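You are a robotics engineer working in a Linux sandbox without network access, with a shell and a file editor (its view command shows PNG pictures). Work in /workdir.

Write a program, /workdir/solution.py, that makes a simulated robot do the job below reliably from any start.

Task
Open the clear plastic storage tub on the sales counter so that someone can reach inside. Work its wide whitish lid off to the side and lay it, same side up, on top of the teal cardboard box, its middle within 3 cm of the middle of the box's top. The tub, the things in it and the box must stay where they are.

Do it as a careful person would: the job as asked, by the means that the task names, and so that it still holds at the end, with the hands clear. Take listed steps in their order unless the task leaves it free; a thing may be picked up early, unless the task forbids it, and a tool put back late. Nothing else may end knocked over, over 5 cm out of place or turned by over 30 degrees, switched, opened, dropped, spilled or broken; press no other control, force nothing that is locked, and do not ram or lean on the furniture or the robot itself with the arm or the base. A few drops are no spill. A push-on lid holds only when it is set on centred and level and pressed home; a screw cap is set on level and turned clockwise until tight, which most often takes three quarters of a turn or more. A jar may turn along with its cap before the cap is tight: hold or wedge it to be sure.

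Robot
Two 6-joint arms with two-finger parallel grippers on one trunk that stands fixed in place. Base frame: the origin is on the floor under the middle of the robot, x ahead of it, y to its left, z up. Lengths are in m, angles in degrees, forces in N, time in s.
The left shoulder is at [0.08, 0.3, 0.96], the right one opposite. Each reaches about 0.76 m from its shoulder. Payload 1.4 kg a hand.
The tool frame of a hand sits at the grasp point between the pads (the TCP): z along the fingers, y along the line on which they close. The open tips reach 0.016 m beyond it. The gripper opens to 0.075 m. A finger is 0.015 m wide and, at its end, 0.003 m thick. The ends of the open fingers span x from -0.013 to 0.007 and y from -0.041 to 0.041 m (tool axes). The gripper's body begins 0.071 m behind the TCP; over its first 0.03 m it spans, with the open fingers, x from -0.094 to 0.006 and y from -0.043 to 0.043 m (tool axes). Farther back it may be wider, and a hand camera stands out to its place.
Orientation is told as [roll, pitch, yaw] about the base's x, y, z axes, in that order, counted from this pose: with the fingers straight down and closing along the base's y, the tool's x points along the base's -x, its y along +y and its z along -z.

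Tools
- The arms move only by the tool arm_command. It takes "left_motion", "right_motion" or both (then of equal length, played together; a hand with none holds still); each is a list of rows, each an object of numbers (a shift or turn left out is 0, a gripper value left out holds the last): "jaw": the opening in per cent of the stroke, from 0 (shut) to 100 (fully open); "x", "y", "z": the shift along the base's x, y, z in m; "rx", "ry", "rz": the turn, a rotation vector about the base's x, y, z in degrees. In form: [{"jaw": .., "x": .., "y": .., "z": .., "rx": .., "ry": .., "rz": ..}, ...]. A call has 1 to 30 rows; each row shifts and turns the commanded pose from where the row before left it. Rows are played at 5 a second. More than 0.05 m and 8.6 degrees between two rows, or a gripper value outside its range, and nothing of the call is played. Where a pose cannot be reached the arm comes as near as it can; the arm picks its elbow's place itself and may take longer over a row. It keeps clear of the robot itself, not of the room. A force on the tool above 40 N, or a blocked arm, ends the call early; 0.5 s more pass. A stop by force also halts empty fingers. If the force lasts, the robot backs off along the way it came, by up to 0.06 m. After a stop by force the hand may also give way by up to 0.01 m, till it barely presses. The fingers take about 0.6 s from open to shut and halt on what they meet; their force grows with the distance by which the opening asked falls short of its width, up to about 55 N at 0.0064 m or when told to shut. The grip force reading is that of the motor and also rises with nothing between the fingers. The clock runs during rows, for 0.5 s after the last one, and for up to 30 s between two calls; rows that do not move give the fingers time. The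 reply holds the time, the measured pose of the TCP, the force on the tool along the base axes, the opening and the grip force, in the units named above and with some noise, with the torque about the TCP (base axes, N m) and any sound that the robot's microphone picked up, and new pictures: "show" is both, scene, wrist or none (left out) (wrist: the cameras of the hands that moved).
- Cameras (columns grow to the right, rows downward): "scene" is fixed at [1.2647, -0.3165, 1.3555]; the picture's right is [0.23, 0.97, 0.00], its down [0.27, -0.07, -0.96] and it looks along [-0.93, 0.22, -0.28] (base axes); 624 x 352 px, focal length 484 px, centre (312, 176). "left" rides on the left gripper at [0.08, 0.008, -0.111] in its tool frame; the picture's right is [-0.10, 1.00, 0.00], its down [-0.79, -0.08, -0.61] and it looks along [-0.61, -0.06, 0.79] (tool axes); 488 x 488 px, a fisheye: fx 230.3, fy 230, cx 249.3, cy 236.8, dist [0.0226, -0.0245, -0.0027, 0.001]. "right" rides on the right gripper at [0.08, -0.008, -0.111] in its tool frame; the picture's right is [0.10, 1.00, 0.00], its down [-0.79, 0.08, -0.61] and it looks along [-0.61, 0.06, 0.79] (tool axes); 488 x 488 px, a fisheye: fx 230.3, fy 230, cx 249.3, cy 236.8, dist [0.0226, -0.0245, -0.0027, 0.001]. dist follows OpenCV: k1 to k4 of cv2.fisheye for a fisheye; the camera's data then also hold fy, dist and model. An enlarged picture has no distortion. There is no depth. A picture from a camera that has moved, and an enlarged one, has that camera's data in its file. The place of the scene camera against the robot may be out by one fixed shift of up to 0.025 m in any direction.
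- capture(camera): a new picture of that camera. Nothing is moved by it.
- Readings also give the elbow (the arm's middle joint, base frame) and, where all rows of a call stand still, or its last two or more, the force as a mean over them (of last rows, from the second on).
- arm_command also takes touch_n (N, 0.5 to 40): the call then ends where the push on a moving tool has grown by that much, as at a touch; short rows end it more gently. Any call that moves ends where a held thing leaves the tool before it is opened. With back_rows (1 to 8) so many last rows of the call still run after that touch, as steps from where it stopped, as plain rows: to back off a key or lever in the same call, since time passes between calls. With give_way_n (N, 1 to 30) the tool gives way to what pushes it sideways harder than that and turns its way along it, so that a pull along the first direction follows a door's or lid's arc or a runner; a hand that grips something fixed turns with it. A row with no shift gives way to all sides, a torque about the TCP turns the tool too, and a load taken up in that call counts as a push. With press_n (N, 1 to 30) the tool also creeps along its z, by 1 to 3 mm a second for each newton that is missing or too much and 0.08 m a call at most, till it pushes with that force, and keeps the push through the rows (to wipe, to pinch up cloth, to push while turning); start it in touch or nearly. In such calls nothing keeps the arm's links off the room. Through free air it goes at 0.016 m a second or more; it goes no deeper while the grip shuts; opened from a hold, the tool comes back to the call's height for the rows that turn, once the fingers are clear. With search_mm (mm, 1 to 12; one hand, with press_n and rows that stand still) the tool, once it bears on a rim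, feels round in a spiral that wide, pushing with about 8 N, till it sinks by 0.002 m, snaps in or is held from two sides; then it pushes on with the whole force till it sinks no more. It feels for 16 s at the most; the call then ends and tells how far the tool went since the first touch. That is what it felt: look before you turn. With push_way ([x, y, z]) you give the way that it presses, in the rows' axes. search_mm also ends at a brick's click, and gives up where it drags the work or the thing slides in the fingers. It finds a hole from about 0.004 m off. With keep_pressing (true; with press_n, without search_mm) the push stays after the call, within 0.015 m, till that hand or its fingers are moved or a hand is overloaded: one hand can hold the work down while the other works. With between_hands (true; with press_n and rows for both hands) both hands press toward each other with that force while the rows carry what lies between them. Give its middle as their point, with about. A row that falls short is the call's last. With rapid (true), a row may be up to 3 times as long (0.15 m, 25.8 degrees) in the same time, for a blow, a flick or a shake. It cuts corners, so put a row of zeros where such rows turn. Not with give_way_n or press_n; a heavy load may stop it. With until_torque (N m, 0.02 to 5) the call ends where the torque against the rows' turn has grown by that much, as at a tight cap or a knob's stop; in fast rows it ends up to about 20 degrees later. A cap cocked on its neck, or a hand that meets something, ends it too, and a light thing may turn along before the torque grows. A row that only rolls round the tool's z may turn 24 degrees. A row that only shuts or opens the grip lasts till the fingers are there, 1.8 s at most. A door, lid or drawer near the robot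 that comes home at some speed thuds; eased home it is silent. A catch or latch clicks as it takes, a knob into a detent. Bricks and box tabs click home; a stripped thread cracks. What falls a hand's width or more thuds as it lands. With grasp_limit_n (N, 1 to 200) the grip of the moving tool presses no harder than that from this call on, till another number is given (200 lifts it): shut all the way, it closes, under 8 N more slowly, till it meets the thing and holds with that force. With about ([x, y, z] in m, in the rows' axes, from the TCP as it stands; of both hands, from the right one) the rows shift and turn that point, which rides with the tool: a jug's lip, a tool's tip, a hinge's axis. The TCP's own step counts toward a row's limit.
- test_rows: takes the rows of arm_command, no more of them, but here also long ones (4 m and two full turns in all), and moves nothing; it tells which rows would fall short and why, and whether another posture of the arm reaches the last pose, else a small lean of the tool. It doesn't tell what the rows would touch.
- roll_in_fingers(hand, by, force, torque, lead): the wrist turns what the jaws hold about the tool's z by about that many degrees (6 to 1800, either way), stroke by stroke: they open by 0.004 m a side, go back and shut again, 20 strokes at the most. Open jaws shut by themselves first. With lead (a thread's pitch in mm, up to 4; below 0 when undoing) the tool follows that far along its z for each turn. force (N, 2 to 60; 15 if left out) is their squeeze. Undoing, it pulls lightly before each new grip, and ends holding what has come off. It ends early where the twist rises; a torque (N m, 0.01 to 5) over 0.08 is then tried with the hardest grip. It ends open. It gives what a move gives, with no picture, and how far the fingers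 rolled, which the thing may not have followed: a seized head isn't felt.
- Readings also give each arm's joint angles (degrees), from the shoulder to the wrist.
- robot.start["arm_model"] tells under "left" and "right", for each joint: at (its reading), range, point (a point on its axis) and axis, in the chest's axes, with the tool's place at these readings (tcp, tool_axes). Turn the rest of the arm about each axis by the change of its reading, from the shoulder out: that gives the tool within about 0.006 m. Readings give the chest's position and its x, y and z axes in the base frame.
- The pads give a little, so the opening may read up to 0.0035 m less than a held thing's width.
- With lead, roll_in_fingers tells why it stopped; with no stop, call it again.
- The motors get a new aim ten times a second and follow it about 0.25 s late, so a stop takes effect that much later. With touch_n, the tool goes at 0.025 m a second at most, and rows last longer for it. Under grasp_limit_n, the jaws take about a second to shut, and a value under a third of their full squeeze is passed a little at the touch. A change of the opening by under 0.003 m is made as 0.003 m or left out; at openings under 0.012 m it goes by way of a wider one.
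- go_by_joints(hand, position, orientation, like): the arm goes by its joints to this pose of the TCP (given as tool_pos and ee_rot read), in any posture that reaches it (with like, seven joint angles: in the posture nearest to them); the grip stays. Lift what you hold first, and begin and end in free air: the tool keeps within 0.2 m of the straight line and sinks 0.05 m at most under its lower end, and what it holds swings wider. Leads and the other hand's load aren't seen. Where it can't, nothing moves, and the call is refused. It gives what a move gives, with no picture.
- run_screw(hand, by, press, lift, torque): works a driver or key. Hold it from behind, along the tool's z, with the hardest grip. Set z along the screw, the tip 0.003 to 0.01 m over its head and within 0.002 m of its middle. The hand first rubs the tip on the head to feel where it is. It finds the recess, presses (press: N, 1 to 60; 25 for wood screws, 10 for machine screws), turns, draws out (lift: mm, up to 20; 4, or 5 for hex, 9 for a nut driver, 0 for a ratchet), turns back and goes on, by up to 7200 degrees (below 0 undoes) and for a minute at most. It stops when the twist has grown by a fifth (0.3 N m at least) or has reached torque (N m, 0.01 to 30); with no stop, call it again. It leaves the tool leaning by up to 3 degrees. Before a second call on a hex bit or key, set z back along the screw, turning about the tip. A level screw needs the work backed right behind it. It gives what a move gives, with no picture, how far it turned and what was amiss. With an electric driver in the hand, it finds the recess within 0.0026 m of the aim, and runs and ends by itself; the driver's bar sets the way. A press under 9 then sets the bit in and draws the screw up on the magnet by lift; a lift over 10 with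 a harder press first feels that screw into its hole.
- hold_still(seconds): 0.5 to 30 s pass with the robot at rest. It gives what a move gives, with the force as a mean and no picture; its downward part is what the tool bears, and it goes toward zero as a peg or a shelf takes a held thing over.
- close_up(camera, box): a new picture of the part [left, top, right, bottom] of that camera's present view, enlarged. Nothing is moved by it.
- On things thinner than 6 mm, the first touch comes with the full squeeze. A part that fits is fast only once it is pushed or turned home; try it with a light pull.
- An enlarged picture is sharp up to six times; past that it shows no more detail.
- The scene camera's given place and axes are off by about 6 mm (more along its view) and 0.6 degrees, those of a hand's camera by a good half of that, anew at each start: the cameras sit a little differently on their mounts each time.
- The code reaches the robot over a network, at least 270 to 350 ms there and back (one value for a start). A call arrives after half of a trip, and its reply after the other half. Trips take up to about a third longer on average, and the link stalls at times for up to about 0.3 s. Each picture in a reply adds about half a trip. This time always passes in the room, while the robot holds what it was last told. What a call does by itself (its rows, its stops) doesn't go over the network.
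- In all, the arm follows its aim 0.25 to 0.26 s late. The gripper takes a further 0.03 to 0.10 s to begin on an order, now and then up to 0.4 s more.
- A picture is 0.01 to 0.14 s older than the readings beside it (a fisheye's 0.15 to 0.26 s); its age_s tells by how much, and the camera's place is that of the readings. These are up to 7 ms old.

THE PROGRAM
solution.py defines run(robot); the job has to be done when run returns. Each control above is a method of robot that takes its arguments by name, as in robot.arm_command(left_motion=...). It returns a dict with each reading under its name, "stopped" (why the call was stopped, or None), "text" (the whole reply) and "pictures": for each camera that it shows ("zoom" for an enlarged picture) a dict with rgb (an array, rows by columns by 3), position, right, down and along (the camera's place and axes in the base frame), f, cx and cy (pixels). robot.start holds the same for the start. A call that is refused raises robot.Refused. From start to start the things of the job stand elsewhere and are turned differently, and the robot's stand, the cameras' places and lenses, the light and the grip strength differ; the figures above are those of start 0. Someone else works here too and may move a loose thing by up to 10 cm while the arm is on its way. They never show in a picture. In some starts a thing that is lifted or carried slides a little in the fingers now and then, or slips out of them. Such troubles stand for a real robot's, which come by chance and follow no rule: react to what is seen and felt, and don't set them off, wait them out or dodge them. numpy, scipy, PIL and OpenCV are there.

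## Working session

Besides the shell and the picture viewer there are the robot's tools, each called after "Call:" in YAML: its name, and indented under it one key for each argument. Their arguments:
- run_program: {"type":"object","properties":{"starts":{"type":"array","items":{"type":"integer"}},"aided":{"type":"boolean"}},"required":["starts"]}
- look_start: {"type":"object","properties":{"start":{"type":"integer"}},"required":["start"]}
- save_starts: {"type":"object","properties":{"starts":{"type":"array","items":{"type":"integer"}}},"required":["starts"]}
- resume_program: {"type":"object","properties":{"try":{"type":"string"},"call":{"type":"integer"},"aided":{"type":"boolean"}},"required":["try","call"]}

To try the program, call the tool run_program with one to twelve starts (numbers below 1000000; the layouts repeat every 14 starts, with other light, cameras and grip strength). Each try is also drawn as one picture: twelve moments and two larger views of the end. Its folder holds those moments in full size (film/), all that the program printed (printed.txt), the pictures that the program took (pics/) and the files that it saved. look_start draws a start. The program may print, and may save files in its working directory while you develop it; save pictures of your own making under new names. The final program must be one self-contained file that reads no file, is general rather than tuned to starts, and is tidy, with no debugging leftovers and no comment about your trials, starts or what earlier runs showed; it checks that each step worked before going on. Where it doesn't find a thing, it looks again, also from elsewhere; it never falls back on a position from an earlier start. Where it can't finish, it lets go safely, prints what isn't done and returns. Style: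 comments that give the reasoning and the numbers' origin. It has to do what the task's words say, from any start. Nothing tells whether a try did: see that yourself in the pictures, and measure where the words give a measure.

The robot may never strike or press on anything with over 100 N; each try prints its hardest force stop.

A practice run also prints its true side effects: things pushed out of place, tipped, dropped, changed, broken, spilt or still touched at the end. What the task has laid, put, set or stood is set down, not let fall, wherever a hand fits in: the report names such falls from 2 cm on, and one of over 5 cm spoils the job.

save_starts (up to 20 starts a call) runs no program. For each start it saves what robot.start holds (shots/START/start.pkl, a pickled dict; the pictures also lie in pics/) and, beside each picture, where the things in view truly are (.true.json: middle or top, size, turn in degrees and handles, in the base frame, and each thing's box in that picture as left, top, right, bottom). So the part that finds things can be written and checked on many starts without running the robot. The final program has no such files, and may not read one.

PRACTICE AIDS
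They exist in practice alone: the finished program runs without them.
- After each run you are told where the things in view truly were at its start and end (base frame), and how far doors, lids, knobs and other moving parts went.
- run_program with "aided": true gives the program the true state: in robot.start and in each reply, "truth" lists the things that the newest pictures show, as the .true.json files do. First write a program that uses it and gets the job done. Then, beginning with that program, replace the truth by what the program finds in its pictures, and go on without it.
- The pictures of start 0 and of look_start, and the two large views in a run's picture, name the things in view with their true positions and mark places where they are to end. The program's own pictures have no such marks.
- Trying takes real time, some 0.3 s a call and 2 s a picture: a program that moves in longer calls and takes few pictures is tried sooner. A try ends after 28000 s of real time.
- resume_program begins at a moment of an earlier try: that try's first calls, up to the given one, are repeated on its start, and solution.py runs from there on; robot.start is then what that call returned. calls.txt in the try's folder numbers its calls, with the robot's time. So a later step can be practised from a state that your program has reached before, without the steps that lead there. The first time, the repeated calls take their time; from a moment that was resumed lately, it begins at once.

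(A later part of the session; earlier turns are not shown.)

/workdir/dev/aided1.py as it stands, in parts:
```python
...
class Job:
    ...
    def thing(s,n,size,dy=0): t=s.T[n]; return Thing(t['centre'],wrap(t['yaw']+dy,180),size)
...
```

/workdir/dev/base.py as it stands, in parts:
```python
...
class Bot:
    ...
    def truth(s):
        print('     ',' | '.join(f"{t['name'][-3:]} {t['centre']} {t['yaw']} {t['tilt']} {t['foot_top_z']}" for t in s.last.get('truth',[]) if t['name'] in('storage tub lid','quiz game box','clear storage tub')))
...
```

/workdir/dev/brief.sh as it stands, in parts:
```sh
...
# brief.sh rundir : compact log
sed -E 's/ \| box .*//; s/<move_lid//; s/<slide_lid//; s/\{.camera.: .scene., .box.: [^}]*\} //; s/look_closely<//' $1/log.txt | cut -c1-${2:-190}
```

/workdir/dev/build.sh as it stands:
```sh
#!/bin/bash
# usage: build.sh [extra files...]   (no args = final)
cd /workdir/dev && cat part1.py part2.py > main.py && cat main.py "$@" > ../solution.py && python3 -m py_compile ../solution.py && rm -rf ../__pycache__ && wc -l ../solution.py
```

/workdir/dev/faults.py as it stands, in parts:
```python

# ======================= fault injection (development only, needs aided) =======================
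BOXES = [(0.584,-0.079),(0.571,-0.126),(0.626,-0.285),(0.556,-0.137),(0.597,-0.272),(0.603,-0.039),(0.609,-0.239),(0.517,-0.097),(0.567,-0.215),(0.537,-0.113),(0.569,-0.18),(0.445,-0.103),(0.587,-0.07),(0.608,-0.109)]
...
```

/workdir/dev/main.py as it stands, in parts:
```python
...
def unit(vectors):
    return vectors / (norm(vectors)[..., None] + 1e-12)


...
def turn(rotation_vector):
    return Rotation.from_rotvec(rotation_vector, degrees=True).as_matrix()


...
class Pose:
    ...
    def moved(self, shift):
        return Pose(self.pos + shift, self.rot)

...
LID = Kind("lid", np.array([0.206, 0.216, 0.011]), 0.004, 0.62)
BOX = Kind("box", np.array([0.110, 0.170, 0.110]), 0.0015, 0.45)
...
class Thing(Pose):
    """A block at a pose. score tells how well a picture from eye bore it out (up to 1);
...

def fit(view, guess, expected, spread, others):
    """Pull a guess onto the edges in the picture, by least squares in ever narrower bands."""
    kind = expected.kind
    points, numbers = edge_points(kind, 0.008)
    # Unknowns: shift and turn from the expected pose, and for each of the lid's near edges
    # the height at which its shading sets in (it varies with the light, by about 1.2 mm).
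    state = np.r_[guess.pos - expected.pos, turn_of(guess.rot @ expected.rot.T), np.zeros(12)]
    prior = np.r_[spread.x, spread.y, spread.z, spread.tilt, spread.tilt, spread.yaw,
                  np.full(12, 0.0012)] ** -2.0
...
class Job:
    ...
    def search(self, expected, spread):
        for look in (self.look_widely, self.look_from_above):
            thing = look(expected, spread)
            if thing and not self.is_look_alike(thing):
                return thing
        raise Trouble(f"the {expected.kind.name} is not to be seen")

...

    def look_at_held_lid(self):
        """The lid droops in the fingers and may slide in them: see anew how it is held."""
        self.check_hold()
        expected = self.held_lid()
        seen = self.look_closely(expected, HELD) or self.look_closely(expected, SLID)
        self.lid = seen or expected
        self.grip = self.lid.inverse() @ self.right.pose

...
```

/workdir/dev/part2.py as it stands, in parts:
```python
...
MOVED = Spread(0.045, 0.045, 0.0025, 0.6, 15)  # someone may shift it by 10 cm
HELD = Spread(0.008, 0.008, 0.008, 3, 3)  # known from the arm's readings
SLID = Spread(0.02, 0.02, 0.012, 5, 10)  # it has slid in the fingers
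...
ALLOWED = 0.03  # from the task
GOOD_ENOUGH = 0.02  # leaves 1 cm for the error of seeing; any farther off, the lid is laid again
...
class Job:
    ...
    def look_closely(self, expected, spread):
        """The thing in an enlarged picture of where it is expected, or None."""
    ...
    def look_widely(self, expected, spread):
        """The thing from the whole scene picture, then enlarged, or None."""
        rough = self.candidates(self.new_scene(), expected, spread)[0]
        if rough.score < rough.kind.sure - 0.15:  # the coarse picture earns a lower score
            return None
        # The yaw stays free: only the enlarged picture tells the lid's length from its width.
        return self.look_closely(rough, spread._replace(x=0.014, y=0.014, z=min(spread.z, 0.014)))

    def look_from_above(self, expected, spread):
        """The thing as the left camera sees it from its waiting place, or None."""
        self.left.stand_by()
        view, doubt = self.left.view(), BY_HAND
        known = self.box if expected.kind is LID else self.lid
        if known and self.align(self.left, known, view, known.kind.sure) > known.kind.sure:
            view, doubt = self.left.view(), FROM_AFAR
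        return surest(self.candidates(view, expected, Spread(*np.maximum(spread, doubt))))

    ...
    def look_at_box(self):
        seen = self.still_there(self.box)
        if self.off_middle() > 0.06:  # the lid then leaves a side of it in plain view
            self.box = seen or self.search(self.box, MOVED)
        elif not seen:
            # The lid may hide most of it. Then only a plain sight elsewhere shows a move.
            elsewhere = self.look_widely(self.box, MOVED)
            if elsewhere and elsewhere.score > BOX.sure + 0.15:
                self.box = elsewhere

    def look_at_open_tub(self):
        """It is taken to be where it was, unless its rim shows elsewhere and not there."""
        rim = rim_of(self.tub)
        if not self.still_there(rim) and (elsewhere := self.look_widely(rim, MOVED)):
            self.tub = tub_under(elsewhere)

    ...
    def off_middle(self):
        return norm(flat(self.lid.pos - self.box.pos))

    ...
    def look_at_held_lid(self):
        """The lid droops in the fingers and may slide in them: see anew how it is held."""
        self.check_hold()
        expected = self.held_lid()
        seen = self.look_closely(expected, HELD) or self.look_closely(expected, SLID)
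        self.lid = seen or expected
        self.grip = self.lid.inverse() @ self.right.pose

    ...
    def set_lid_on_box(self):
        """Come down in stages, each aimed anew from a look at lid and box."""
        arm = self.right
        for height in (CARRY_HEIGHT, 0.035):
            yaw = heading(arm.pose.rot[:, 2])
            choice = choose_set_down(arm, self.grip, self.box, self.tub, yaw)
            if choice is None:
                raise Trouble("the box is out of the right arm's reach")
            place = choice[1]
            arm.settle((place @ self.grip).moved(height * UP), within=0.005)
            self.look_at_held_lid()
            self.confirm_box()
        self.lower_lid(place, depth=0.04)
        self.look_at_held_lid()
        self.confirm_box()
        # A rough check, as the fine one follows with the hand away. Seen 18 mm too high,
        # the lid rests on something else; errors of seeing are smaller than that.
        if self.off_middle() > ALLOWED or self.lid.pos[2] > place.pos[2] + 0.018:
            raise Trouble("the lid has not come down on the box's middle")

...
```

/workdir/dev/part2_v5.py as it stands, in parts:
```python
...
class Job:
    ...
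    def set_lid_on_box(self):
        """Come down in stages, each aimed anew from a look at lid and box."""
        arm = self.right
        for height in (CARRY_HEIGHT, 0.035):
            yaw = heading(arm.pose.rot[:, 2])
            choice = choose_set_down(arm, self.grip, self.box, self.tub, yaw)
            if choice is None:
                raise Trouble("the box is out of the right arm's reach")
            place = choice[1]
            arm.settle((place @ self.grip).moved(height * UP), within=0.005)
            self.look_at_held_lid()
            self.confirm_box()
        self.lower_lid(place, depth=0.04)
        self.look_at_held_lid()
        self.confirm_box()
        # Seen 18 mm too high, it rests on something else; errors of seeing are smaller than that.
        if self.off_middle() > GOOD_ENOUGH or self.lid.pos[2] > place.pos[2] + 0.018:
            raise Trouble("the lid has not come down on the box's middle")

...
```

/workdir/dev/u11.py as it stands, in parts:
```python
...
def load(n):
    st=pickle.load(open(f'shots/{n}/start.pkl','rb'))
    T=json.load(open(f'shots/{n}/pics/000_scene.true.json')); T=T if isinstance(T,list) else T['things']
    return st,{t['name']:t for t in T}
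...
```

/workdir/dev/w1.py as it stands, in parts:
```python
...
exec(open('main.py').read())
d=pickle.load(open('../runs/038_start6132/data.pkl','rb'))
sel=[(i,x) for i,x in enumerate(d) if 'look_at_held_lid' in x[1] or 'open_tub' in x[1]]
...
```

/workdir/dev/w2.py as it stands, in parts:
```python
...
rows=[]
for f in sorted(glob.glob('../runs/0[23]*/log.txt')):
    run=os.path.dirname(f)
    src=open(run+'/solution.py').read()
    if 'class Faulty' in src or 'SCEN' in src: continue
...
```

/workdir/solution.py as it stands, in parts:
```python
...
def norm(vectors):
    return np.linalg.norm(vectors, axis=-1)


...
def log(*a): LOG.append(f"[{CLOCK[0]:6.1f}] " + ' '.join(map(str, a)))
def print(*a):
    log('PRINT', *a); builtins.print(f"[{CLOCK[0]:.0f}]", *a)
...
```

```bash
cd /workdir; for r in 036_start6050 036_start6106 027_start4202 020_start142; do echo == $r; cat runs/$r/pics/000_scene.json | cut -c1-50; awk '/jaw 30/{f=1} f' runs/$r/log.txt | grep -E "locate (lid|box)|^\[.*\] r " | sed -E 's/\[624 352\] //; s/<move_lid//; s/ F \[.*\] gap/ gap/' | cut -c1-175 | head -17; done
```

```text
== 036_start6050
{"position": [1.2534, 0.2642, 1.3626], "right": [-
[  90.0] r set_jaw<take_lid n1 d[0. 0. 0.] jaw 30 -> [0.4438, 0.0755, 1.0461] [93.0, 0.1, -67.9] gap 0.023 
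[  91.3] r set_jaw<take_lid n1 d[0. 0. 0.] jaw 0 -> [0.4448, 0.0764, 1.0483] [93.2, 0.2, -67.9] gap 0.0103 
[  93.5] r shift<line<settle<lift_lid n7 d[ 0.  0. 64.] jaw None -> [0.4461, 0.0785, 1.087] [90.0, -1.0, -67.8] gap 0.0103 
[  95.0] r shift<line<settle<lift_lid n3 d[-1. -2. 25.] jaw None -> [0.4462, 0.0776, 1.1068] [92.6, -0.5, -67.9] gap 0.0103 
[  95.0]    locate lid score 0.99 pos [0.5416 0.1538 1.1014] yaw 0.5 tilt 1.1 from-exp [ 2.3  1.  -1.9]  (1.3s)
[  95.0]    locate box score 0.99 pos [ 0.6263 -0.2878  0.9841] yaw -81.2 tilt 0.6 from-exp [ 0. -0. -0.]  (1.1s)
[ 105.7] r shift<line<settle<set_lid_on_box n25 d[ 117. -466.    7.] jaw None -> [0.5614, -0.3874, 1.1369] [95.8, 3.1, -48.0] gap 0.0103 
[ 107.0] r shift<line<settle<set_lid_on_box n2 d[  1.  -1. -23.] jaw None -> [0.5622, -0.3886, 1.116] [92.8, -0.8, -47.7] gap 0.0103 
[ 107.0]    locate lid score 0.91 pos [ 0.6327 -0.3065  1.1259] yaw 14.4 tilt 4.1 from-exp [  7.8 -19.   14.3]  (1.3s)
[ 107.0]    locate box score 0.95 pos [ 0.6261 -0.2879  0.9838] yaw -81.2 tilt 0.6 from-exp [-0.3 -0.2 -0.3]  (1.4s)
[ 112.8] r shift<line<settle<set_lid_on_box n3 d[ -6.  10. -42.] jaw None -> [0.5561, -0.3819, 1.0747] [91.0, -4.5, -48.1] gap 0.0103 
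[ 112.8]    locate lid score 0.94 pos [ 0.6338 -0.2922  1.0812] yaw 14.3 tilt 0.4 from-exp [6.9 7.1 1.5]  (1.4s)
[ 112.8]    locate box score 0.94 pos [ 0.6252 -0.2888  0.9832] yaw -81.2 tilt 0.8 from-exp [-1.1 -1.  -0.9]  (1.0s)
[ 117.8] r shift<line<lower_lid<set_lid_on_box n3 d[ -8.  -3. -25.] jaw None -> [0.5508, -0.3818, 1.0543] [91.3, -4.7, -48.3] gap 0.0103 
[ 119.0] r shift<lower_lid<set_lid_on_box n2 d[ 0.  0. -6.] jaw None -> [0.5503, -0.382, 1.0487] [91.2, -4.4, -48.3] gap 0.0103 
[ 120.2] r shift<lower_lid<set_lid_on_box n2 d[ 0.  0. -6.] jaw None -> [0.5499, -0.3825, 1.0426] [91.2, -4.4, -48.4] gap 0.0103 
[ 121.5] r shift<lower_lid<set_lid_on_box n2 d[ 0.  0. -6.] jaw None -> [0.5497, -0.3822, 1.0383] [91.2, -4.6, -48.4] gap 0.0103 
== 036_start6106
{"position": [0.5723, 0.7254, 1.4701], "right": [-
[  91.4] r set_jaw<take_lid n1 d[0. 0. 0.] jaw 30 -> [0.4484, 0.0785, 1.0558] [92.6, -0.1, -68.4] gap 0.023 
[  92.6] r set_jaw<take_lid n1 d[0. 0. 0.] jaw 0 -> [0.4485, 0.0786, 1.0541] [92.2, -0.2, -68.4] gap 0.0103 
[  94.9] r shift<line<settle<lift_lid n7 d[ 0.  0. 68.] jaw None -> [0.4519, 0.0787, 1.1008] [89.6, -1.4, -68.4] gap 0.0103 
[  96.4] r shift<line<settle<lift_lid n3 d[-3. -0. 21.] jaw None -> [0.4495, 0.0787, 1.119] [91.4, -0.7, -68.3] gap 0.0103 
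[  96.4]    locate lid score 0.96 pos [0.548  0.1401 1.1004] yaw 0.6 tilt 1.6 from-exp [ 0.4 -1.6  3.5]  (1.5s)
[  96.4]    locate box score 0.76 pos [ 0.6362 -0.298   0.9726] yaw -81.3 tilt 0.1 from-exp [-0.   0.8  0.4]  (1.4s)
[ 108.0] r shift<line<settle<set_lid_on_box n25 d[ 127. -466.   -5.] jaw None -> [0.5755, -0.3845, 1.1376] [95.4, 2.4, -43.4] gap 0.0103 
[ 109.3] r shift<line<settle<set_lid_on_box n2 d[  1.  -2. -24.] jaw None -> [0.5767, -0.3865, 1.1155] [92.8, -1.2, -43.1] gap 0.0103 
[ 109.3]    locate lid score 0.90 pos [ 0.6488 -0.2902  1.1207] yaw 26.2 tilt 4.0 from-exp [13.3  7.2 20.2]  (1.4s)
[ 109.3]    locate box score 0.74 pos [ 0.6365 -0.2988  0.972 ] yaw -81.1 tilt 0.2 from-exp [ 0.2 -0.7 -0.6]  (1.2s)
[ 114.5] r shift<line<settle<set_lid_on_box n3 d[-23.  -4. -45.] jaw None -> [0.5574, -0.392, 1.0633] [89.9, -3.1, -47.7] gap 0.0103 
[ 115.6] r shift<line<settle<set_lid_on_box n1 d[-3.  2.  7.] jaw None -> [0.5534, -0.3906, 1.0704] [90.1, -4.2, -48.8] gap 0.0103 
[ 115.6]    locate lid score 0.75 pos [ 0.6338 -0.3027  1.0615] yaw 20.2 tilt 0.8 from-exp [-2.3 -3.9 -6.1]  (1.5s)
[ 115.6]    locate box score 0.96 pos [ 0.6364 -0.2969  0.9734] yaw -81.3 tilt 0.1 from-exp [0.1 1.1 0.8]  (1.2s)
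[ 120.5] r shift<line<lower_lid<set_lid_on_box n2 d[  4.   4. -18.] jaw None -> [0.5543, -0.3887, 1.0619] [91.2, -5.3, -48.6] gap 0.0103 
[ 121.8] r shift<lower_lid<set_lid_on_box n2 d[ 0.  0. -6.] jaw None -> [0.5545, -0.389, 1.055] [91.2, -5.2, -48.6] gap 0.0103 
[ 123.1] r shift<lower_lid<set_lid_on_box n2 d[ 0.  0. -6.] jaw None -> [0.5545, -0.3888, 1.0502] [91.2, -5.2, -48.6] gap 0.0103 
== 027_start4202
{"position": [0.8394, 0.7111, 1.2669], "right": [-
[ 111.3] r set_jaw<take_lid n1 d[0. 0. 0.] jaw 30 -> [0.4539, 0.07, 1.0438] [93.3, 0.5, -68.0] gap 0.0231 
[ 112.6] r set_jaw<take_lid n1 d[0. 0. 0.] jaw 0 -> [0.4537, 0.0699, 1.0483] [94.5, 0.9, -68.0] gap 0.0102 
[ 114.8] r shift<line<settle<lift_lid n6 d[ 0.  0. 59.] jaw None -> [0.4551, 0.0719, 1.0798] [90.8, -0.7, -67.9] gap 0.0102 
[ 116.3] r shift<line<settle<lift_lid n3 d[-1. -2. 27.] jaw None -> [0.4547, 0.071, 1.1032] [93.6, 0.4, -68.2] gap 0.0102 
[ 116.3]    locate lid score 0.97 pos [0.5366 0.1389 1.0913] yaw -0.3 tilt 1.1 from-exp [ 1.8 -1.1 -5.6] err [ -4.4 -11.1   2.3] -0.3 (1.1s)
[ 116.3]    locate box score 0.87 pos [ 0.6214 -0.2983  0.9758] yaw -81.0 tilt 0.1 from-exp [0.1 0.5 0.1] err [ -4.6 -13.3   0.8] -0.0 (0.7s)
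[ 126.3] r shift<line<settle<set_lid_on_box n24 d[ 117. -461.   12.] jaw None -> [0.5708, -0.3891, 1.1356] [95.7, 2.9, -48.8] gap 0.0102 
[ 127.6] r shift<line<settle<set_lid_on_box n2 d[  1.  -1. -21.] jaw None -> [0.5728, -0.3901, 1.1146] [92.4, -0.4, -48.0] gap 0.0102 
[ 127.6]    locate lid score 0.94 pos [ 0.63   -0.298   1.1202] yaw 20.5 tilt 4.2 from-exp [ 7.9 -0.4 19.5] err [ -5.  -12.    1.2] 0.5 (0.8s)
[ 127.6]    locate box score 0.85 pos [ 0.6214 -0.2991  0.9756] yaw -81.3 tilt 0.5 from-exp [-0.1 -0.8 -0.2] err [ -4.6 -14.1   0.6] -0.3 (0.8s)
[ 131.7] r shift<line<settle<set_lid_on_box n3 d[ -9.  -1. -42.] jaw None -> [0.5648, -0.3917, 1.0793] [90.6, -4.9, -48.0] gap 0.0102 
[ 132.8] r shift<line<settle<set_lid_on_box n1 d[-1.  1. -7.] jaw None -> [0.5627, -0.3906, 1.07] [90.1, -3.6, -48.1] gap 0.0102 
[ 132.8]    locate lid score 0.98 pos [ 0.6199 -0.297   1.0671] yaw 20.2 tilt 0.5 from-exp [ 0.1  0.9 -1.8] err [ -4.1 -11.    1.1] 0.2 (0.8s)
[ 132.8]    locate box score 0.87 pos [ 0.6212 -0.2999  0.9752] yaw -81.5 tilt 0.2 from-exp [-0.2 -1.6 -0.7] err [ -4.8 -14.9   0.2] -0.5 (1.2s)
[ 137.2] r shift<line<lower_lid<set_lid_on_box n2 d[  2.  -1. -19.] jaw None -> [0.5637, -0.3915, 1.0523] [90.6, -4.3, -48.2] gap 0.0102 
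[ 138.5] r shift<lower_lid<set_lid_on_box n2 d[ 0.  0. -6.] jaw None -> [0.5634, -0.3915, 1.0463] [90.6, -4.2, -48.2] gap 0.0102 
[ 139.8] r shift<lower_lid<set_lid_on_box n2 d[ 0.  0. -6.] jaw None -> [0.5636, -0.3915, 1.0404] [90.6, -4.2, -48.2] gap 0.0102 
== 020_start142
{"position": [1.2555, 0.2654, 1.3548], "right": [-
[  70.3] r set_jaw<take_lid n1 d[0. 0. 0.] jaw 30 -> [0.4407, 0.0721, 1.0526] [92.1, 0.0, -68.5] gap 0.023 
[  71.5] r set_jaw<take_lid n1 d[0. 0. 0.] jaw 0 -> [0.441, 0.0726, 1.0514] [92.1, 0.0, -68.6] gap 0.0101 
[  73.7] r shift<line<settle<lift_lid n7 d[ 0.  0. 68.] jaw None -> [0.4439, 0.0745, 1.098] [89.3, -1.4, -68.5] gap 0.0101 
[  75.2] r shift<line<settle<lift_lid n3 d[-3. -2. 21.] jaw None -> [0.442, 0.073, 1.1162] [91.5, -0.9, -68.5] gap 0.0101 
[  75.2]    locate lid score 0.99 pos [0.5583 0.1565 1.1012] yaw -0.3 tilt 1.7 from-exp [-2.4 -0.5  0.6] err [18.3  3.5  4.2] -0.3 (0.8s)
[  83.3] r shift<line<settle<set_lid_on_box n24 d[  82. -453.    0.] jaw None -> [0.5208, -0.3802, 1.1375] [94.7, 3.1, -48.2] gap 0.0101 
[  84.5] r shift<line<settle<set_lid_on_box n2 d[  3.   0. -21.] jaw None -> [0.5232, -0.3802, 1.1188] [92.8, -0.3, -47.7] gap 0.0101 
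[  84.5]    locate lid score 0.94 pos [ 0.6176 -0.2744  1.1291] yaw 17.6 tilt 4.4 from-exp [10.9 -1.8 22. ] err [17.6  2.6  4.1] -0.4 (0.8s)
[  87.8] r shift<line<settle<set_lid_on_box n3 d[-10.   0. -48.] jaw None -> [0.5152, -0.3802, 1.0733] [90.1, -4.4, -47.9] gap 0.0101 
[  87.8]    locate lid score 0.99 pos [ 0.6078 -0.2741  1.0737] yaw 17.7 tilt 0.9 from-exp [-1.8 -1.4 -2. ] err [14.8  1.9  3.7] 0.7 (0.9s)
[  91.2] r shift<line<lower_lid<set_lid_on_box n3 d[ -1.   2. -23.] jaw None -> [0.5136, -0.3786, 1.0503] [90.0, -3.4, -48.3] gap 0.0101 
[  92.4] r shift<lower_lid<set_lid_on_box n2 d[ 0.  0. -6.] jaw None -> [0.5139, -0.3791, 1.0441] [90.0, -3.4, -48.3] gap 0.0101 
[  93.6] r shift<lower_lid<set_lid_on_box n2 d[ 0.  0. -6.] jaw None -> [0.514, -0.379, 1.0394] [90.1, -3.7, -48.3] gap 0.0101 
[  94.8] r shift<lower_lid<set_lid_on_box n2 d[ 0.  0. -6.] jaw None -> [0.5141, -0.3791, 1.0375] [90.4, -4.0, -48.3] gap 0.0101 
[  96.1] r shift<lower_lid<set_lid_on_box n2 d[ 0.  0. -6.] jaw None -> [0.5139, -0.3795, 1.0366] [90.6, -4.2, -48.3] gap 0.0101 
[  96.1]    locate lid score 0.98 pos [ 0.6073 -0.274   1.039 ] yaw 17.3 tilt 0.8 from-exp [ 0.3 -0.   0.9] err [15.3  2.   3. ] 0.3 (0.9s)
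[  99.3] r set_jaw<let_go n1 d[0. 0. 0.] jaw 22 -> [0.5141, -0.3796, 1.034] [90.5, -4.2, -48.3] gap 0.0164 
```

```bash
cd /workdir/dev && cat > heldset.py <<'E'
"""Collect held-lid looks from aided runs: picture, expected pose, hand pose, truth."""
import glob,re,json,os,pickle,numpy as np
exec(open('main.py').read())
def vec(s): return np.array(s.replace(',',' ').split(),float)
out=[]
for f in sorted(glob.glob('../runs/0[23]*/log.txt')):
    run=os.path.dirname(f)
    src=open(run+'/solution.py').read()
    if 'fault injection' in src or not os.path.exists(run+'/data.pkl'): continue
    L=open(f).read().split('\n')
    try: D={x[0]:x for x in pickle.load(open(run+'/data.pkl','rb'))}
    except Exception as e: continue
    off=np.zeros(3); tw=np.zeros(3); k=0; lid_errs=[]; box_errs=[]; eye=None
    for i,l in enumerate(L):
        m=re.search(r'correct right \[(.*?)\] \[(.*?)\]',l)
        if m: off=vec(m[1])/1000; tw=vec(m[2])
        m=re.search(r'\] r .* -> \[(.*?)\] \[(.*?)\]',l)
        if m: pos=vec(m[1]); rot=Rotation.from_euler('xyz',vec(m[2]),degrees=True).as_matrix()@np.diag([-1.,1,-1])
        m=re.search(r'locate box \[.* err \[(.*?)\]',l)
        if m and len(box_errs)<4: box_errs.append(vec(m[1]))
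        if 'look_at_held_lid' in l and 'locate lid' in L[i+1] and 'err' in L[i+1] and i+1 in D:
            m=re.search(r'score (\S+) pos \[(.*?)\] yaw (\S+) tilt (\S+) from-exp \[(.*?)\] err \[(.*?)\]',L[i+1])
            if 'lift_lid' in l: k=0
            x=D[i+1]
            out.append(dict(run=os.path.basename(run),k=k,pic=x[2]['zoom'],hand=(pos+off,turn(tw)@rot),seen=vec(m[2]),yaw=float(m[3]),exp=vec(m[2])-vec(m[5])/1000,err=vec(m[6]),truth=x[3],box_err=np.median(box_errs[1:],0)))
            k+=1
print(len(out),len({o['run'] for o in out}))
pickle.dump(out,open('heldset.pkl','wb'))
for k in range(4):
    a=[];b=[]
    for o in out:
        if o['k']!=k: continue
        ray=unit(o['seen']-o['pic']['position'])
        a.append((o['err']-o['box_err'])@ray); b.append(((o['exp']-o['seen'])*1000+o['err']-o['box_err'])@ray)
    print(k,len(a),'seen',np.round(np.percentile(np.abs(a),[50,80,90,95,100]),1),'expected',np.round(np.percentile(np.abs(b),[50,80,90,95,100]),1))
E
python3 heldset.py
```

```text
20 2
0 5 seen [3.1 3.5 3.5 3.5 3.5] expected [1.7 3.8 4.  4.1 4.2]
1 5 seen [2.1 2.6 2.9 3.  3.2] expected [2.6 3.3 3.8 4.  4.2]
2 5 seen [11.4 14.1 15.4 16.1 16.8] expected [2.4 3.  3.2 3.4 3.5]
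3 5 seen [ 1.5  4.7  9.3 11.6 13.9] expected [10.6 11.9 14.3 15.6 16.8]
```

```bash
cd /workdir/dev && cat > w3.py <<'E'
import glob,re,json,os,numpy as np
def vec(s): return np.array(s.replace(',',' ').split(),float)
R=[]
for f in sorted(glob.glob('../runs/0[123]*/log.txt')):
    run=os.path.dirname(f)
    src=open(run+'/solution.py').read()
    if 'fault injection' in src: continue
    L=open(f).read().split('\n'); eye=np.array(json.load(open(run+'/pics/000_scene.json'))['position'])
    box=[];k=0;seq=[]
    for i,l in enumerate(L):
        m=re.search(r'locate box \[.* err \[(.*?)\]',l)
        if m and len(box)<4: box.append(vec(m[1]))
        if 'look_at_held_lid' in l and 'locate lid' in L[i+1] and 'err' in L[i+1]:
            m=re.search(r'score (\S+) pos \[(.*?)\] yaw (\S+) tilt (\S+) from-exp \[(.*?)\] err \[(.*?)\]',L[i+1])
            ray=vec(m[2])-eye; ray/=np.linalg.norm(ray)
            b=np.median(box[1:],0)
            seq.append(((vec(m[6])-b)@ray,(vec(m[6])-b-vec(m[5]))@ray))
    if len(seq)>=4:
        s=np.array(seq[:4])
        # arm's own step errors along the ray
        arm=np.r_[s[0,1],s[1:,1]-s[:-1,0]]
        R.append((s[:,0],arm))
        print(os.path.basename(run),'elev %.0f'%np.degrees(np.arcsin(-ray[2])),'vision',np.round(s[:,0]),'arm steps',np.round(arm))
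for name,g in (('full',lambda d:d),('half',lambda d:d/2),('clip4',lambda d:np.clip(d,-4,4)),('clip6',lambda d:np.clip(d,-6,6)),('none',lambda d:0)):
    E=[]
    for v,a in R:
        e=0
        for k in range(3):
            e+=a[k]; e+=g(v[k]-e)
        E.append(e+a[3])
    print(name,np.round(np.percentile(np.abs(E),[50,80,90,95,100]),1))
E
python3 w3.py
```

```text
015_start0 elev 23 vision [-7. -5. -4. -4.] arm steps [-7.  1.  1.  1.]
017_start100 elev 23 vision [-2. -3. -3. -2.] arm steps [-3. 14.  1.  1.]
017_start101 elev 25 vision [-3. -4. -5. -6.] arm steps [-2.  3.  0.  1.]
017_start102 elev 12 vision [ -7.  -7.  -6. -11.] arm steps [-8. -5. -0. -0.]
017_start103 elev 24 vision [-2. -2. -3. -3.] arm steps [-2.  1.  0. -0.]
017_start105 elev 23 vision [-8. -7. -6.  2.] arm steps [-4. -0. -0. -0.]
017_start110 elev 20 vision [ -2. -13.  -4.  -3.] arm steps [-2. -2. -0.  1.]
038_start6085 elev 15 vision [-3. -3.  9. -1.] arm steps [-4.  4. -0.  2.]
038_start6132 elev 16 vision [-4. -2. 17.  2.] arm steps [-4.  1.  1. -0.]
full [ 4.   7.9 11.8 14.3 16.8]
half [5.4 6.9 7.9 7.9 7.9]
clip4 [3.7 5.2 5.9 6.  6.1]
clip6 [4.  5.7 5.9 6.  6.1]
none [ 3.5  7.2 12.1 12.7 13.3]
```

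```bash
cd /workdir; python3 - <<'E'
import glob,re,os,numpy as np
S={}
for f in sorted(glob.glob('runs/03*/log.txt')):
    src=open(os.path.dirname(f)+'/solution.py').read()
    L=open(f).read().split('\n')
    for a,b in zip(L,L[1:]):
        if 'locate rim' in b:
            key=('wide ' if 'look_widely' in a else 'near ')+('held' if 'move_lid' in a else 'rest')+(' zoom' if 'close_up' in a else '')+(' FAULT' if 'fault injection' in src else '')
            S.setdefault(key,[]).append(float(re.search(r'score (\S+)',b)[1]))
for k,v in S.items(): print(k,sorted(v))
E
cd dev; cat > w4.py <<'E'
import pickle,numpy as np
from PIL import Image
d=pickle.load(open('../runs/038_start6132/data.pkl','rb'))
Image.fromarray(np.vstack([np.hstack([np.asarray(list(d[i][2].values())[0]['rgb']) for i in r]) for r in ((19,45),(74,55))])).save('/tmp/w4.png')
E
python3 w4.py; ls -la tubset.pkl; grep -l tubset *.py
```

```text
near held zoom [0.61, 0.71, 0.72, 0.87, 0.9, 0.93, 0.94, 0.96, 0.96, 0.97, 0.97, 0.97, 0.97, 0.97, 0.98, 0.98, 0.98, 0.98]
near rest zoom [0.9, 0.91, 0.95, 0.95, 0.96, 0.97, 0.97, 0.97, 0.98, 0.98, 0.98, 0.98, 0.98, 0.98, 0.98, 0.98, 0.98]
wide held [0.7, 0.77]
wide held zoom [0.62, 0.68]
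-rw-r--r-- 1 agent agent 68522 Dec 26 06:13 tubset.pkl
u13.py
u2.py
u3.py
u4.py
u5.py
u6.py
u7.py
u8.py
```

View /tmp/w4.png

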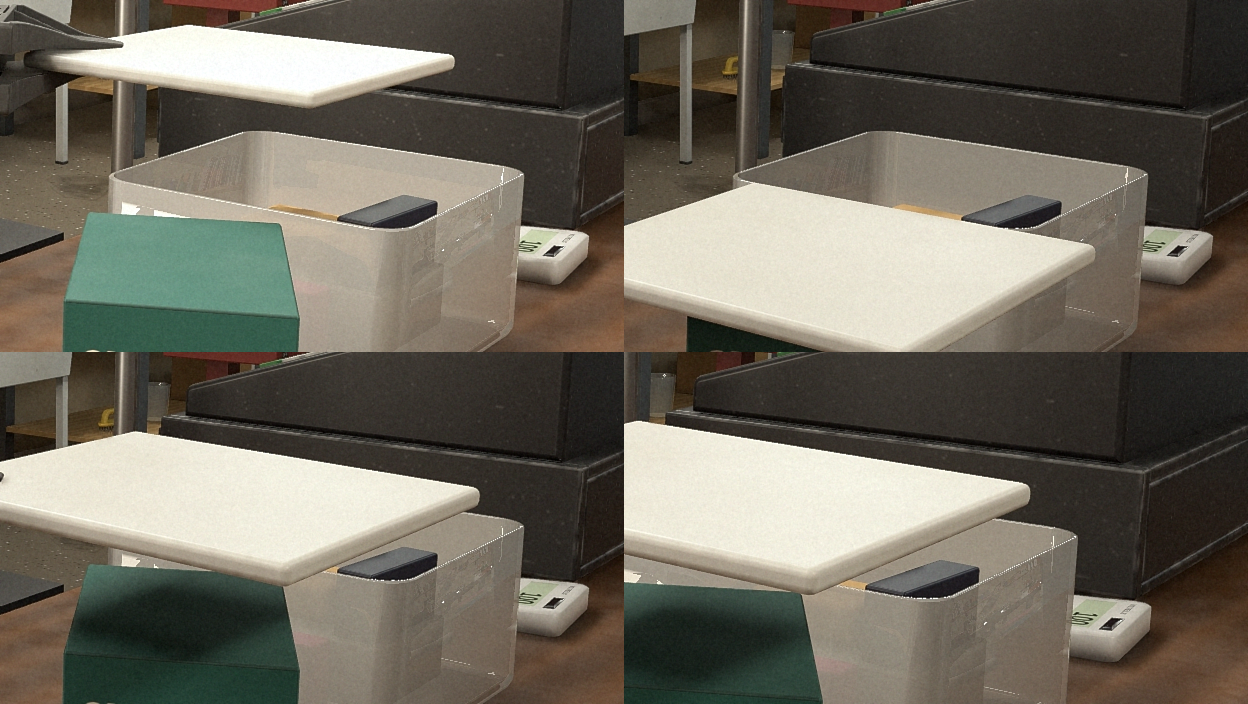

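```bash
cd /workdir/dev && python3 - <<'E'
p='part2.py'
s=open(p).read()
def rep(old,new):
    global s
    assert s.count(old)==1,old
    s=s.replace(old,new)
rep('''        # A rough check, as the fine one follows with the hand away. Seen 18 mm too high,
        # the lid rests on something else; errors of seeing are smaller than that.
        if self.off_middle() > ALLOWED or self.lid.pos[2] > place.pos[2] + 0.018:
''','''        # Seen 18 mm too high, it rests on something else; errors of seeing are smaller than that.
        if self.off_middle() > GOOD_ENOUGH or self.lid.pos[2] > place.pos[2] + 0.018:
''')
rep('''        seen = self.look_closely(expected, HELD) or self.look_closely(expected, SLID)
        self.lid = seen or expected
''','''        if seen := self.look_closely(expected, HELD):
            # With a corner hidden in the fingers, its distance may be seen 2 cm out. The arm's
            # readings keep that to some millimetres, so one look may change it by 5 at the most.
            ray = unit(seen.pos - seen.eye)
            farther = (seen.pos - expected.pos) @ ray
            seen = Thing(LID, seen.moved((np.clip(farther, -0.005, 0.005) - farther) * ray))
        self.lid = seen or self.look_closely(expected, SLID) or expected
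''')
rep('''    def look_from_above(self''','''    def plainly_elsewhere(self, thing):
        """Where a thing has been moved to, or None. If it is merely hidden by the lid,
        some wrong place may fit passably, so only a plain sight counts."""
        seen = self.look_widely(thing, MOVED)
        return seen if seen and seen.score > thing.kind.sure + 0.15 else None

    def look_from_above(self''')
rep('''            # The lid may hide most of it. Then only a plain sight elsewhere shows a move.
            elsewhere = self.look_widely(self.box, MOVED)
            if elsewhere and elsewhere.score > BOX.sure + 0.15:
                self.box = elsewhere
''','''            self.box = self.plainly_elsewhere(self.box) or self.box
''')
rep('''(elsewhere := self.look_widely(rim, MOVED)):''','''(elsewhere := self.plainly_elsewhere(rim)):''')
open(p,'w').write(s)
E
grep -n "\.score" part2.py; ./build.sh wrap.py
```

```text
300:    return things[0] if things[0].score > things[0].kind.sure else None
334:            things.sort(key=lambda lid: -lid.score - 0.5 * standing_out(
359:        if rough.score < rough.kind.sure - 0.15:  # the coarse picture earns a lower score
368:        return seen if seen and seen.score > thing.kind.sure + 0.15 else None
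400:        if was.score and self.tub.gap(was.pos) < 0 and norm(self.lid.pos - was.pos) > SHIFTED:
445:        if seen.score > to_beat:
447:        return max(seen.score, to_beat)
1199 ../solution.py
```

Call:
run_program:
  starts: [6132,6085,6123,6106,6050,6060]
  aided: true

```text
start 6132: the program ran to its end; ended at 119 s after 66 calls; force stops 0; side effects: none; picture: runs/039_start6132/film.png
truly, at the start (base frame, m): storage tub lid middle [0.55, 0.15, 1.035], turned -90.0 degrees; quiz game box middle [0.584, -0.079, 0.975], turned 30.0 degrees; clear storage tub middle [0.55, 0.15, 0.975], turned -90.0 degrees; calculator middle [0.56, 0.41, 0.93], turned -85.0 degrees; bandana middle [0.481, -0.691, 0.92], its own corners [[0.336, -0.544, 0.921], [0.333, -0.825, 0.921], [0.617, -0.833, 0.921], [0.62, -0.551, 0.921]], 100% lying open; till cash drawer middle [0.345, 0.7, 0.956], slid to 0.0 (shut 0.0, open 0.3)
truly, at the end (base frame, m): storage tub lid middle [0.592, -0.09, 1.035], turned -90.0 degrees; quiz game box middle [0.584, -0.079, 0.975], turned 30.0 degrees; till cash key middle [0.297, 0.581, 1.074], slid to -0.0 (shut 0.0, open 0.002); wooden block middle [0.533, 0.188, 0.979], turned -92.0 degrees; calculator middle [0.56, 0.41, 0.93], turned -85.0 degrees; desk sign middle [0.592, 0.167, 0.988], turned -95.0 degrees; bandana middle [0.481, -0.691, 0.92], its own corners [[0.336, -0.544, 0.921], [0.333, -0.825, 0.921], [0.617, -0.833, 0.921], [0.62, -0.551, 0.921]], 100% lying open; clear storage tub middle [0.55, 0.15, 0.975], turned -90.0 degrees
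truly, parts that move: till cash drawer slides from 0 (shut) to 300 (open) mm: 0 at the start, 0 to 0 on the way, 0 at the end; till cash key slides from 0 (shut) to 2 (open) mm: -0 at the start, -0 to -0 on the way, -0 at the end; till void key slides from 0 (shut) to 2 (open) mm: -0 at the start, -0 to -0 on the way, -0 at the end
[116] Done: the lid lies on the box, 13 mm from its middle.

start 6085: the program ran to its end; ended at 121 s after 65 calls; force stops 0; side effects: none; picture: runs/039_start6085/film.png
truly, at the start (base frame, m): storage tub lid middle [0.55, 0.15, 1.035], turned -90.0 degrees; quiz game box middle [0.537, -0.113, 0.975], turned 43.0 degrees; calculator middle [0.45, 0.366, 0.93], turned -85.0 degrees; clear storage tub middle [0.55, 0.15, 0.975], turned -90.0 degrees; bandana middle [0.481, -0.691, 0.92], its own corners [[0.336, -0.544, 0.921], [0.333, -0.825, 0.921], [0.617, -0.833, 0.921], [0.62, -0.551, 0.921]], 100% lying open; till cash drawer middle [0.345, 0.7, 0.956], slid to 0.0 (shut 0.0, open 0.3)
truly, at the end (base frame, m): storage tub lid middle [0.536, -0.112, 1.035], turned -95.0 degrees; quiz game box middle [0.537, -0.113, 0.975], turned 43.0 degrees; till cash key middle [0.297, 0.581, 1.074], slid to -0.0 (shut 0.0, open 0.002); calculator middle [0.45, 0.366, 0.93], turned -85.0 degrees; desk sign middle [0.592, 0.167, 0.988], turned -95.0 degrees; bandana middle [0.481, -0.691, 0.92], its own corners [[0.336, -0.544, 0.921], [0.333, -0.825, 0.921], [0.617, -0.833, 0.921], [0.62, -0.551, 0.921]], 100% lying open; clear storage tub middle [0.55, 0.15, 0.975], turned -90.0 degrees
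truly, parts that move: till cash drawer slides from 0 (shut) to 300 (open) mm: 0 at the start, 0 to 0 on the way, 0 at the end; till cash key slides from 0 (shut) to 2 (open) mm: -0 at the start, -0 to -0 on the way, -0 at the end; till void key slides from 0 (shut) to 2 (open) mm: -0 at the start, -0 to -0 on the way, -0 at the end
[117] Done: the lid lies on the box, 4 mm from its middle.

start 6123: the program ran to its end; ended at 136 s after 73 calls; force stops 0; side effects: none; picture: runs/039_start6123/film.png
truly, at the start (base frame, m): storage tub lid middle [0.6, 0.2, 1.035], turned -90.0 degrees; quiz game box middle [0.603, -0.039, 0.975], turned -165.0 degrees; calculator middle [0.539, 0.46, 0.93], turned -85.0 degrees; clear storage tub middle [0.6, 0.2, 0.975], turned -90.0 degrees; bandana middle [0.531, -0.641, 0.92], its own corners [[0.386, -0.494, 0.921], [0.383, -0.775, 0.921], [0.667, -0.783, 0.921], [0.67, -0.501, 0.921]], 100% lying open
truly, at the end (base frame, m): storage tub lid middle [0.603, -0.039, 1.035], turned -96.0 degrees; quiz game box middle [0.603, -0.039, 0.975], turned -165.0 degrees; wooden block middle [0.583, 0.238, 0.979], turned -92.0 degrees; calculator middle [0.539, 0.46, 0.93], turned -85.0 degrees; wooden block middle [0.581, 0.207, 0.979], turned -92.0 degrees; bandana middle [0.531, -0.641, 0.92], its own corners [[0.386, -0.494, 0.921], [0.383, -0.775, 0.921], [0.667, -0.783, 0.921], [0.67, -0.501, 0.921]], 100% lying open; desk sign middle [0.642, 0.217, 0.988], turned -95.0 degrees; clear storage tub middle [0.6, 0.2, 0.975], turned -90.0 degrees
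[128] Done: the lid lies on the box, 3 mm from its middle.

start 6106: the program ran to its end; ended at 142 s after 69 calls; force stops 0; side effects: none; picture: runs/039_start6106/film.png
truly, at the start (base frame, m): storage tub lid middle [0.6, 0.15, 1.035], turned -90.0 degrees; quiz game box middle [0.626, -0.285, 0.975], turned 99.0 degrees; calculator middle [0.527, 0.41, 0.93], turned -85.0 degrees; till void key middle [0.416, 0.581, 1.096], slid to -0.0 (shut 0.0, open 0.002); clear storage tub middle [0.6, 0.15, 0.975], turned -90.0 degrees; bandana middle [0.531, -0.691, 0.92], its own corners [[0.386, -0.544, 0.921], [0.383, -0.825, 0.921], [0.667, -0.833, 0.921], [0.67, -0.551, 0.921]], 100% lying open; till cash drawer middle [0.395, 0.7, 0.956], slid to 0.0 (shut 0.0, open 0.3)
truly, at the end (base frame, m): storage tub lid middle [0.623, -0.282, 1.035], turned -65.0 degrees; quiz game box middle [0.626, -0.285, 0.975], turned 99.0 degrees; calculator middle [0.527, 0.41, 0.93], turned -85.0 degrees; wooden block middle [0.583, 0.188, 0.979], turned -92.0 degrees; wooden block middle [0.581, 0.157, 0.979], turned -92.0 degrees
truly, parts that move: till void key slides from 0 (shut) to 2 (open) mm: -0 at the start, -0 to -0 on the way, -0 at the end; till cash drawer slides from 0 (shut) to 300 (open) mm: 0 at the start, 0 to 0 on the way, 0 at the end
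[138] Done: the lid lies on the box, 4 mm from its middle.

start 6050: the program ran to its end; ended at 139 s after 65 calls; force stops 0; side effects: none; picture: runs/039_start6050/film.png
truly, at the start (base frame, m): storage tub lid middle [0.6, 0.15, 1.035], turned -90.0 degrees; quiz game box middle [0.626, -0.285, 0.975], turned 99.0 degrees; calculator middle [0.527, 0.41, 0.93], turned -85.0 degrees; till void key middle [0.416, 0.581, 1.096], slid to -0.0 (shut 0.0, open 0.002); clear storage tub middle [0.6, 0.15, 0.975], turned -90.0 degrees; bandana middle [0.531, -0.691, 0.92], its own corners [[0.386, -0.544, 0.921], [0.383, -0.825, 0.921], [0.667, -0.833, 0.921], [0.67, -0.551, 0.921]], 100% lying open; till cash drawer middle [0.395, 0.7, 0.956], slid to 0.0 (shut 0.0, open 0.3)
truly, at the end (base frame, m): storage tub lid middle [0.629, -0.282, 1.035], turned -66.0 degrees; quiz game box middle [0.626, -0.285, 0.975], turned 99.0 degrees; calculator middle [0.527, 0.41, 0.93], turned -85.0 degrees; wooden block middle [0.583, 0.188, 0.979], turned -92.0 degrees; wooden block middle [0.581, 0.157, 0.979], turned -92.0 degrees; bandana middle [0.531, -0.691, 0.92], its own corners [[0.386, -0.544, 0.921], [0.383, -0.825, 0.921], [0.667, -0.833, 0.921], [0.67, -0.551, 0.921]], 100% lying open
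truly, parts that move: till void key slides from 0 (shut) to 2 (open) mm: -0 at the start, -0 to -0 on the way, -0 at the end; till cash drawer slides from 0 (shut) to 300 (open) mm: 0 at the start, 0 to 0 on the way, 0 at the end
[135] Done: the lid lies on the box, 4 mm from its middle.

start 6060: the program ran to its end; ended at 125 s after 65 calls; force stops 0; side effects: none; picture: runs/039_start6060/film.png
truly, at the start (base frame, m): storage tub lid middle [0.55, 0.2, 1.035], turned -90.0 degrees; quiz game box middle [0.587, -0.07, 0.975], turned 161.0 degrees; calculator middle [0.372, 0.46, 0.93], turned -85.0 degrees; clear storage tub middle [0.55, 0.2, 0.975], turned -90.0 degrees; bandana middle [0.481, -0.641, 0.92], its own corners [[0.336, -0.494, 0.921], [0.333, -0.775, 0.921], [0.617, -0.783, 0.921], [0.62, -0.501, 0.921]], 100% lying open
truly, at the end (base frame, m): storage tub lid middle [0.58, -0.073, 1.035], turned -120.0 degrees; quiz game box middle [0.587, -0.07, 0.975], turned 161.0 degrees; wooden block middle [0.533, 0.238, 0.979], turned -92.0 degrees; calculator middle [0.372, 0.46, 0.93], turned -85.0 degrees; desk sign middle [0.592, 0.217, 0.988], turned -95.0 degrees; bandana middle [0.481, -0.641, 0.92], its own corners [[0.336, -0.494, 0.921], [0.333, -0.775, 0.921], [0.617, -0.783, 0.921], [0.62, -0.501, 0.921]], 100% lying open; clear storage tub middle [0.55, 0.2, 0.975], turned -90.0 degrees
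truly, parts that move: till void key slides from 0 (shut) to 2 (open) mm: -0 at the start, -0 to -0 on the way, -0 at the end; till cash key slides from 0 (shut) to 2 (open) mm: -0 at the start, -0 to -0 on the way, -0 at the end; till five key slides from 0 (shut) to 2 (open) mm: -0 at the start, -0 to -0 on the way, -0 at the end
[121] Done: the lid lies on the box, 6 mm from its middle.
```

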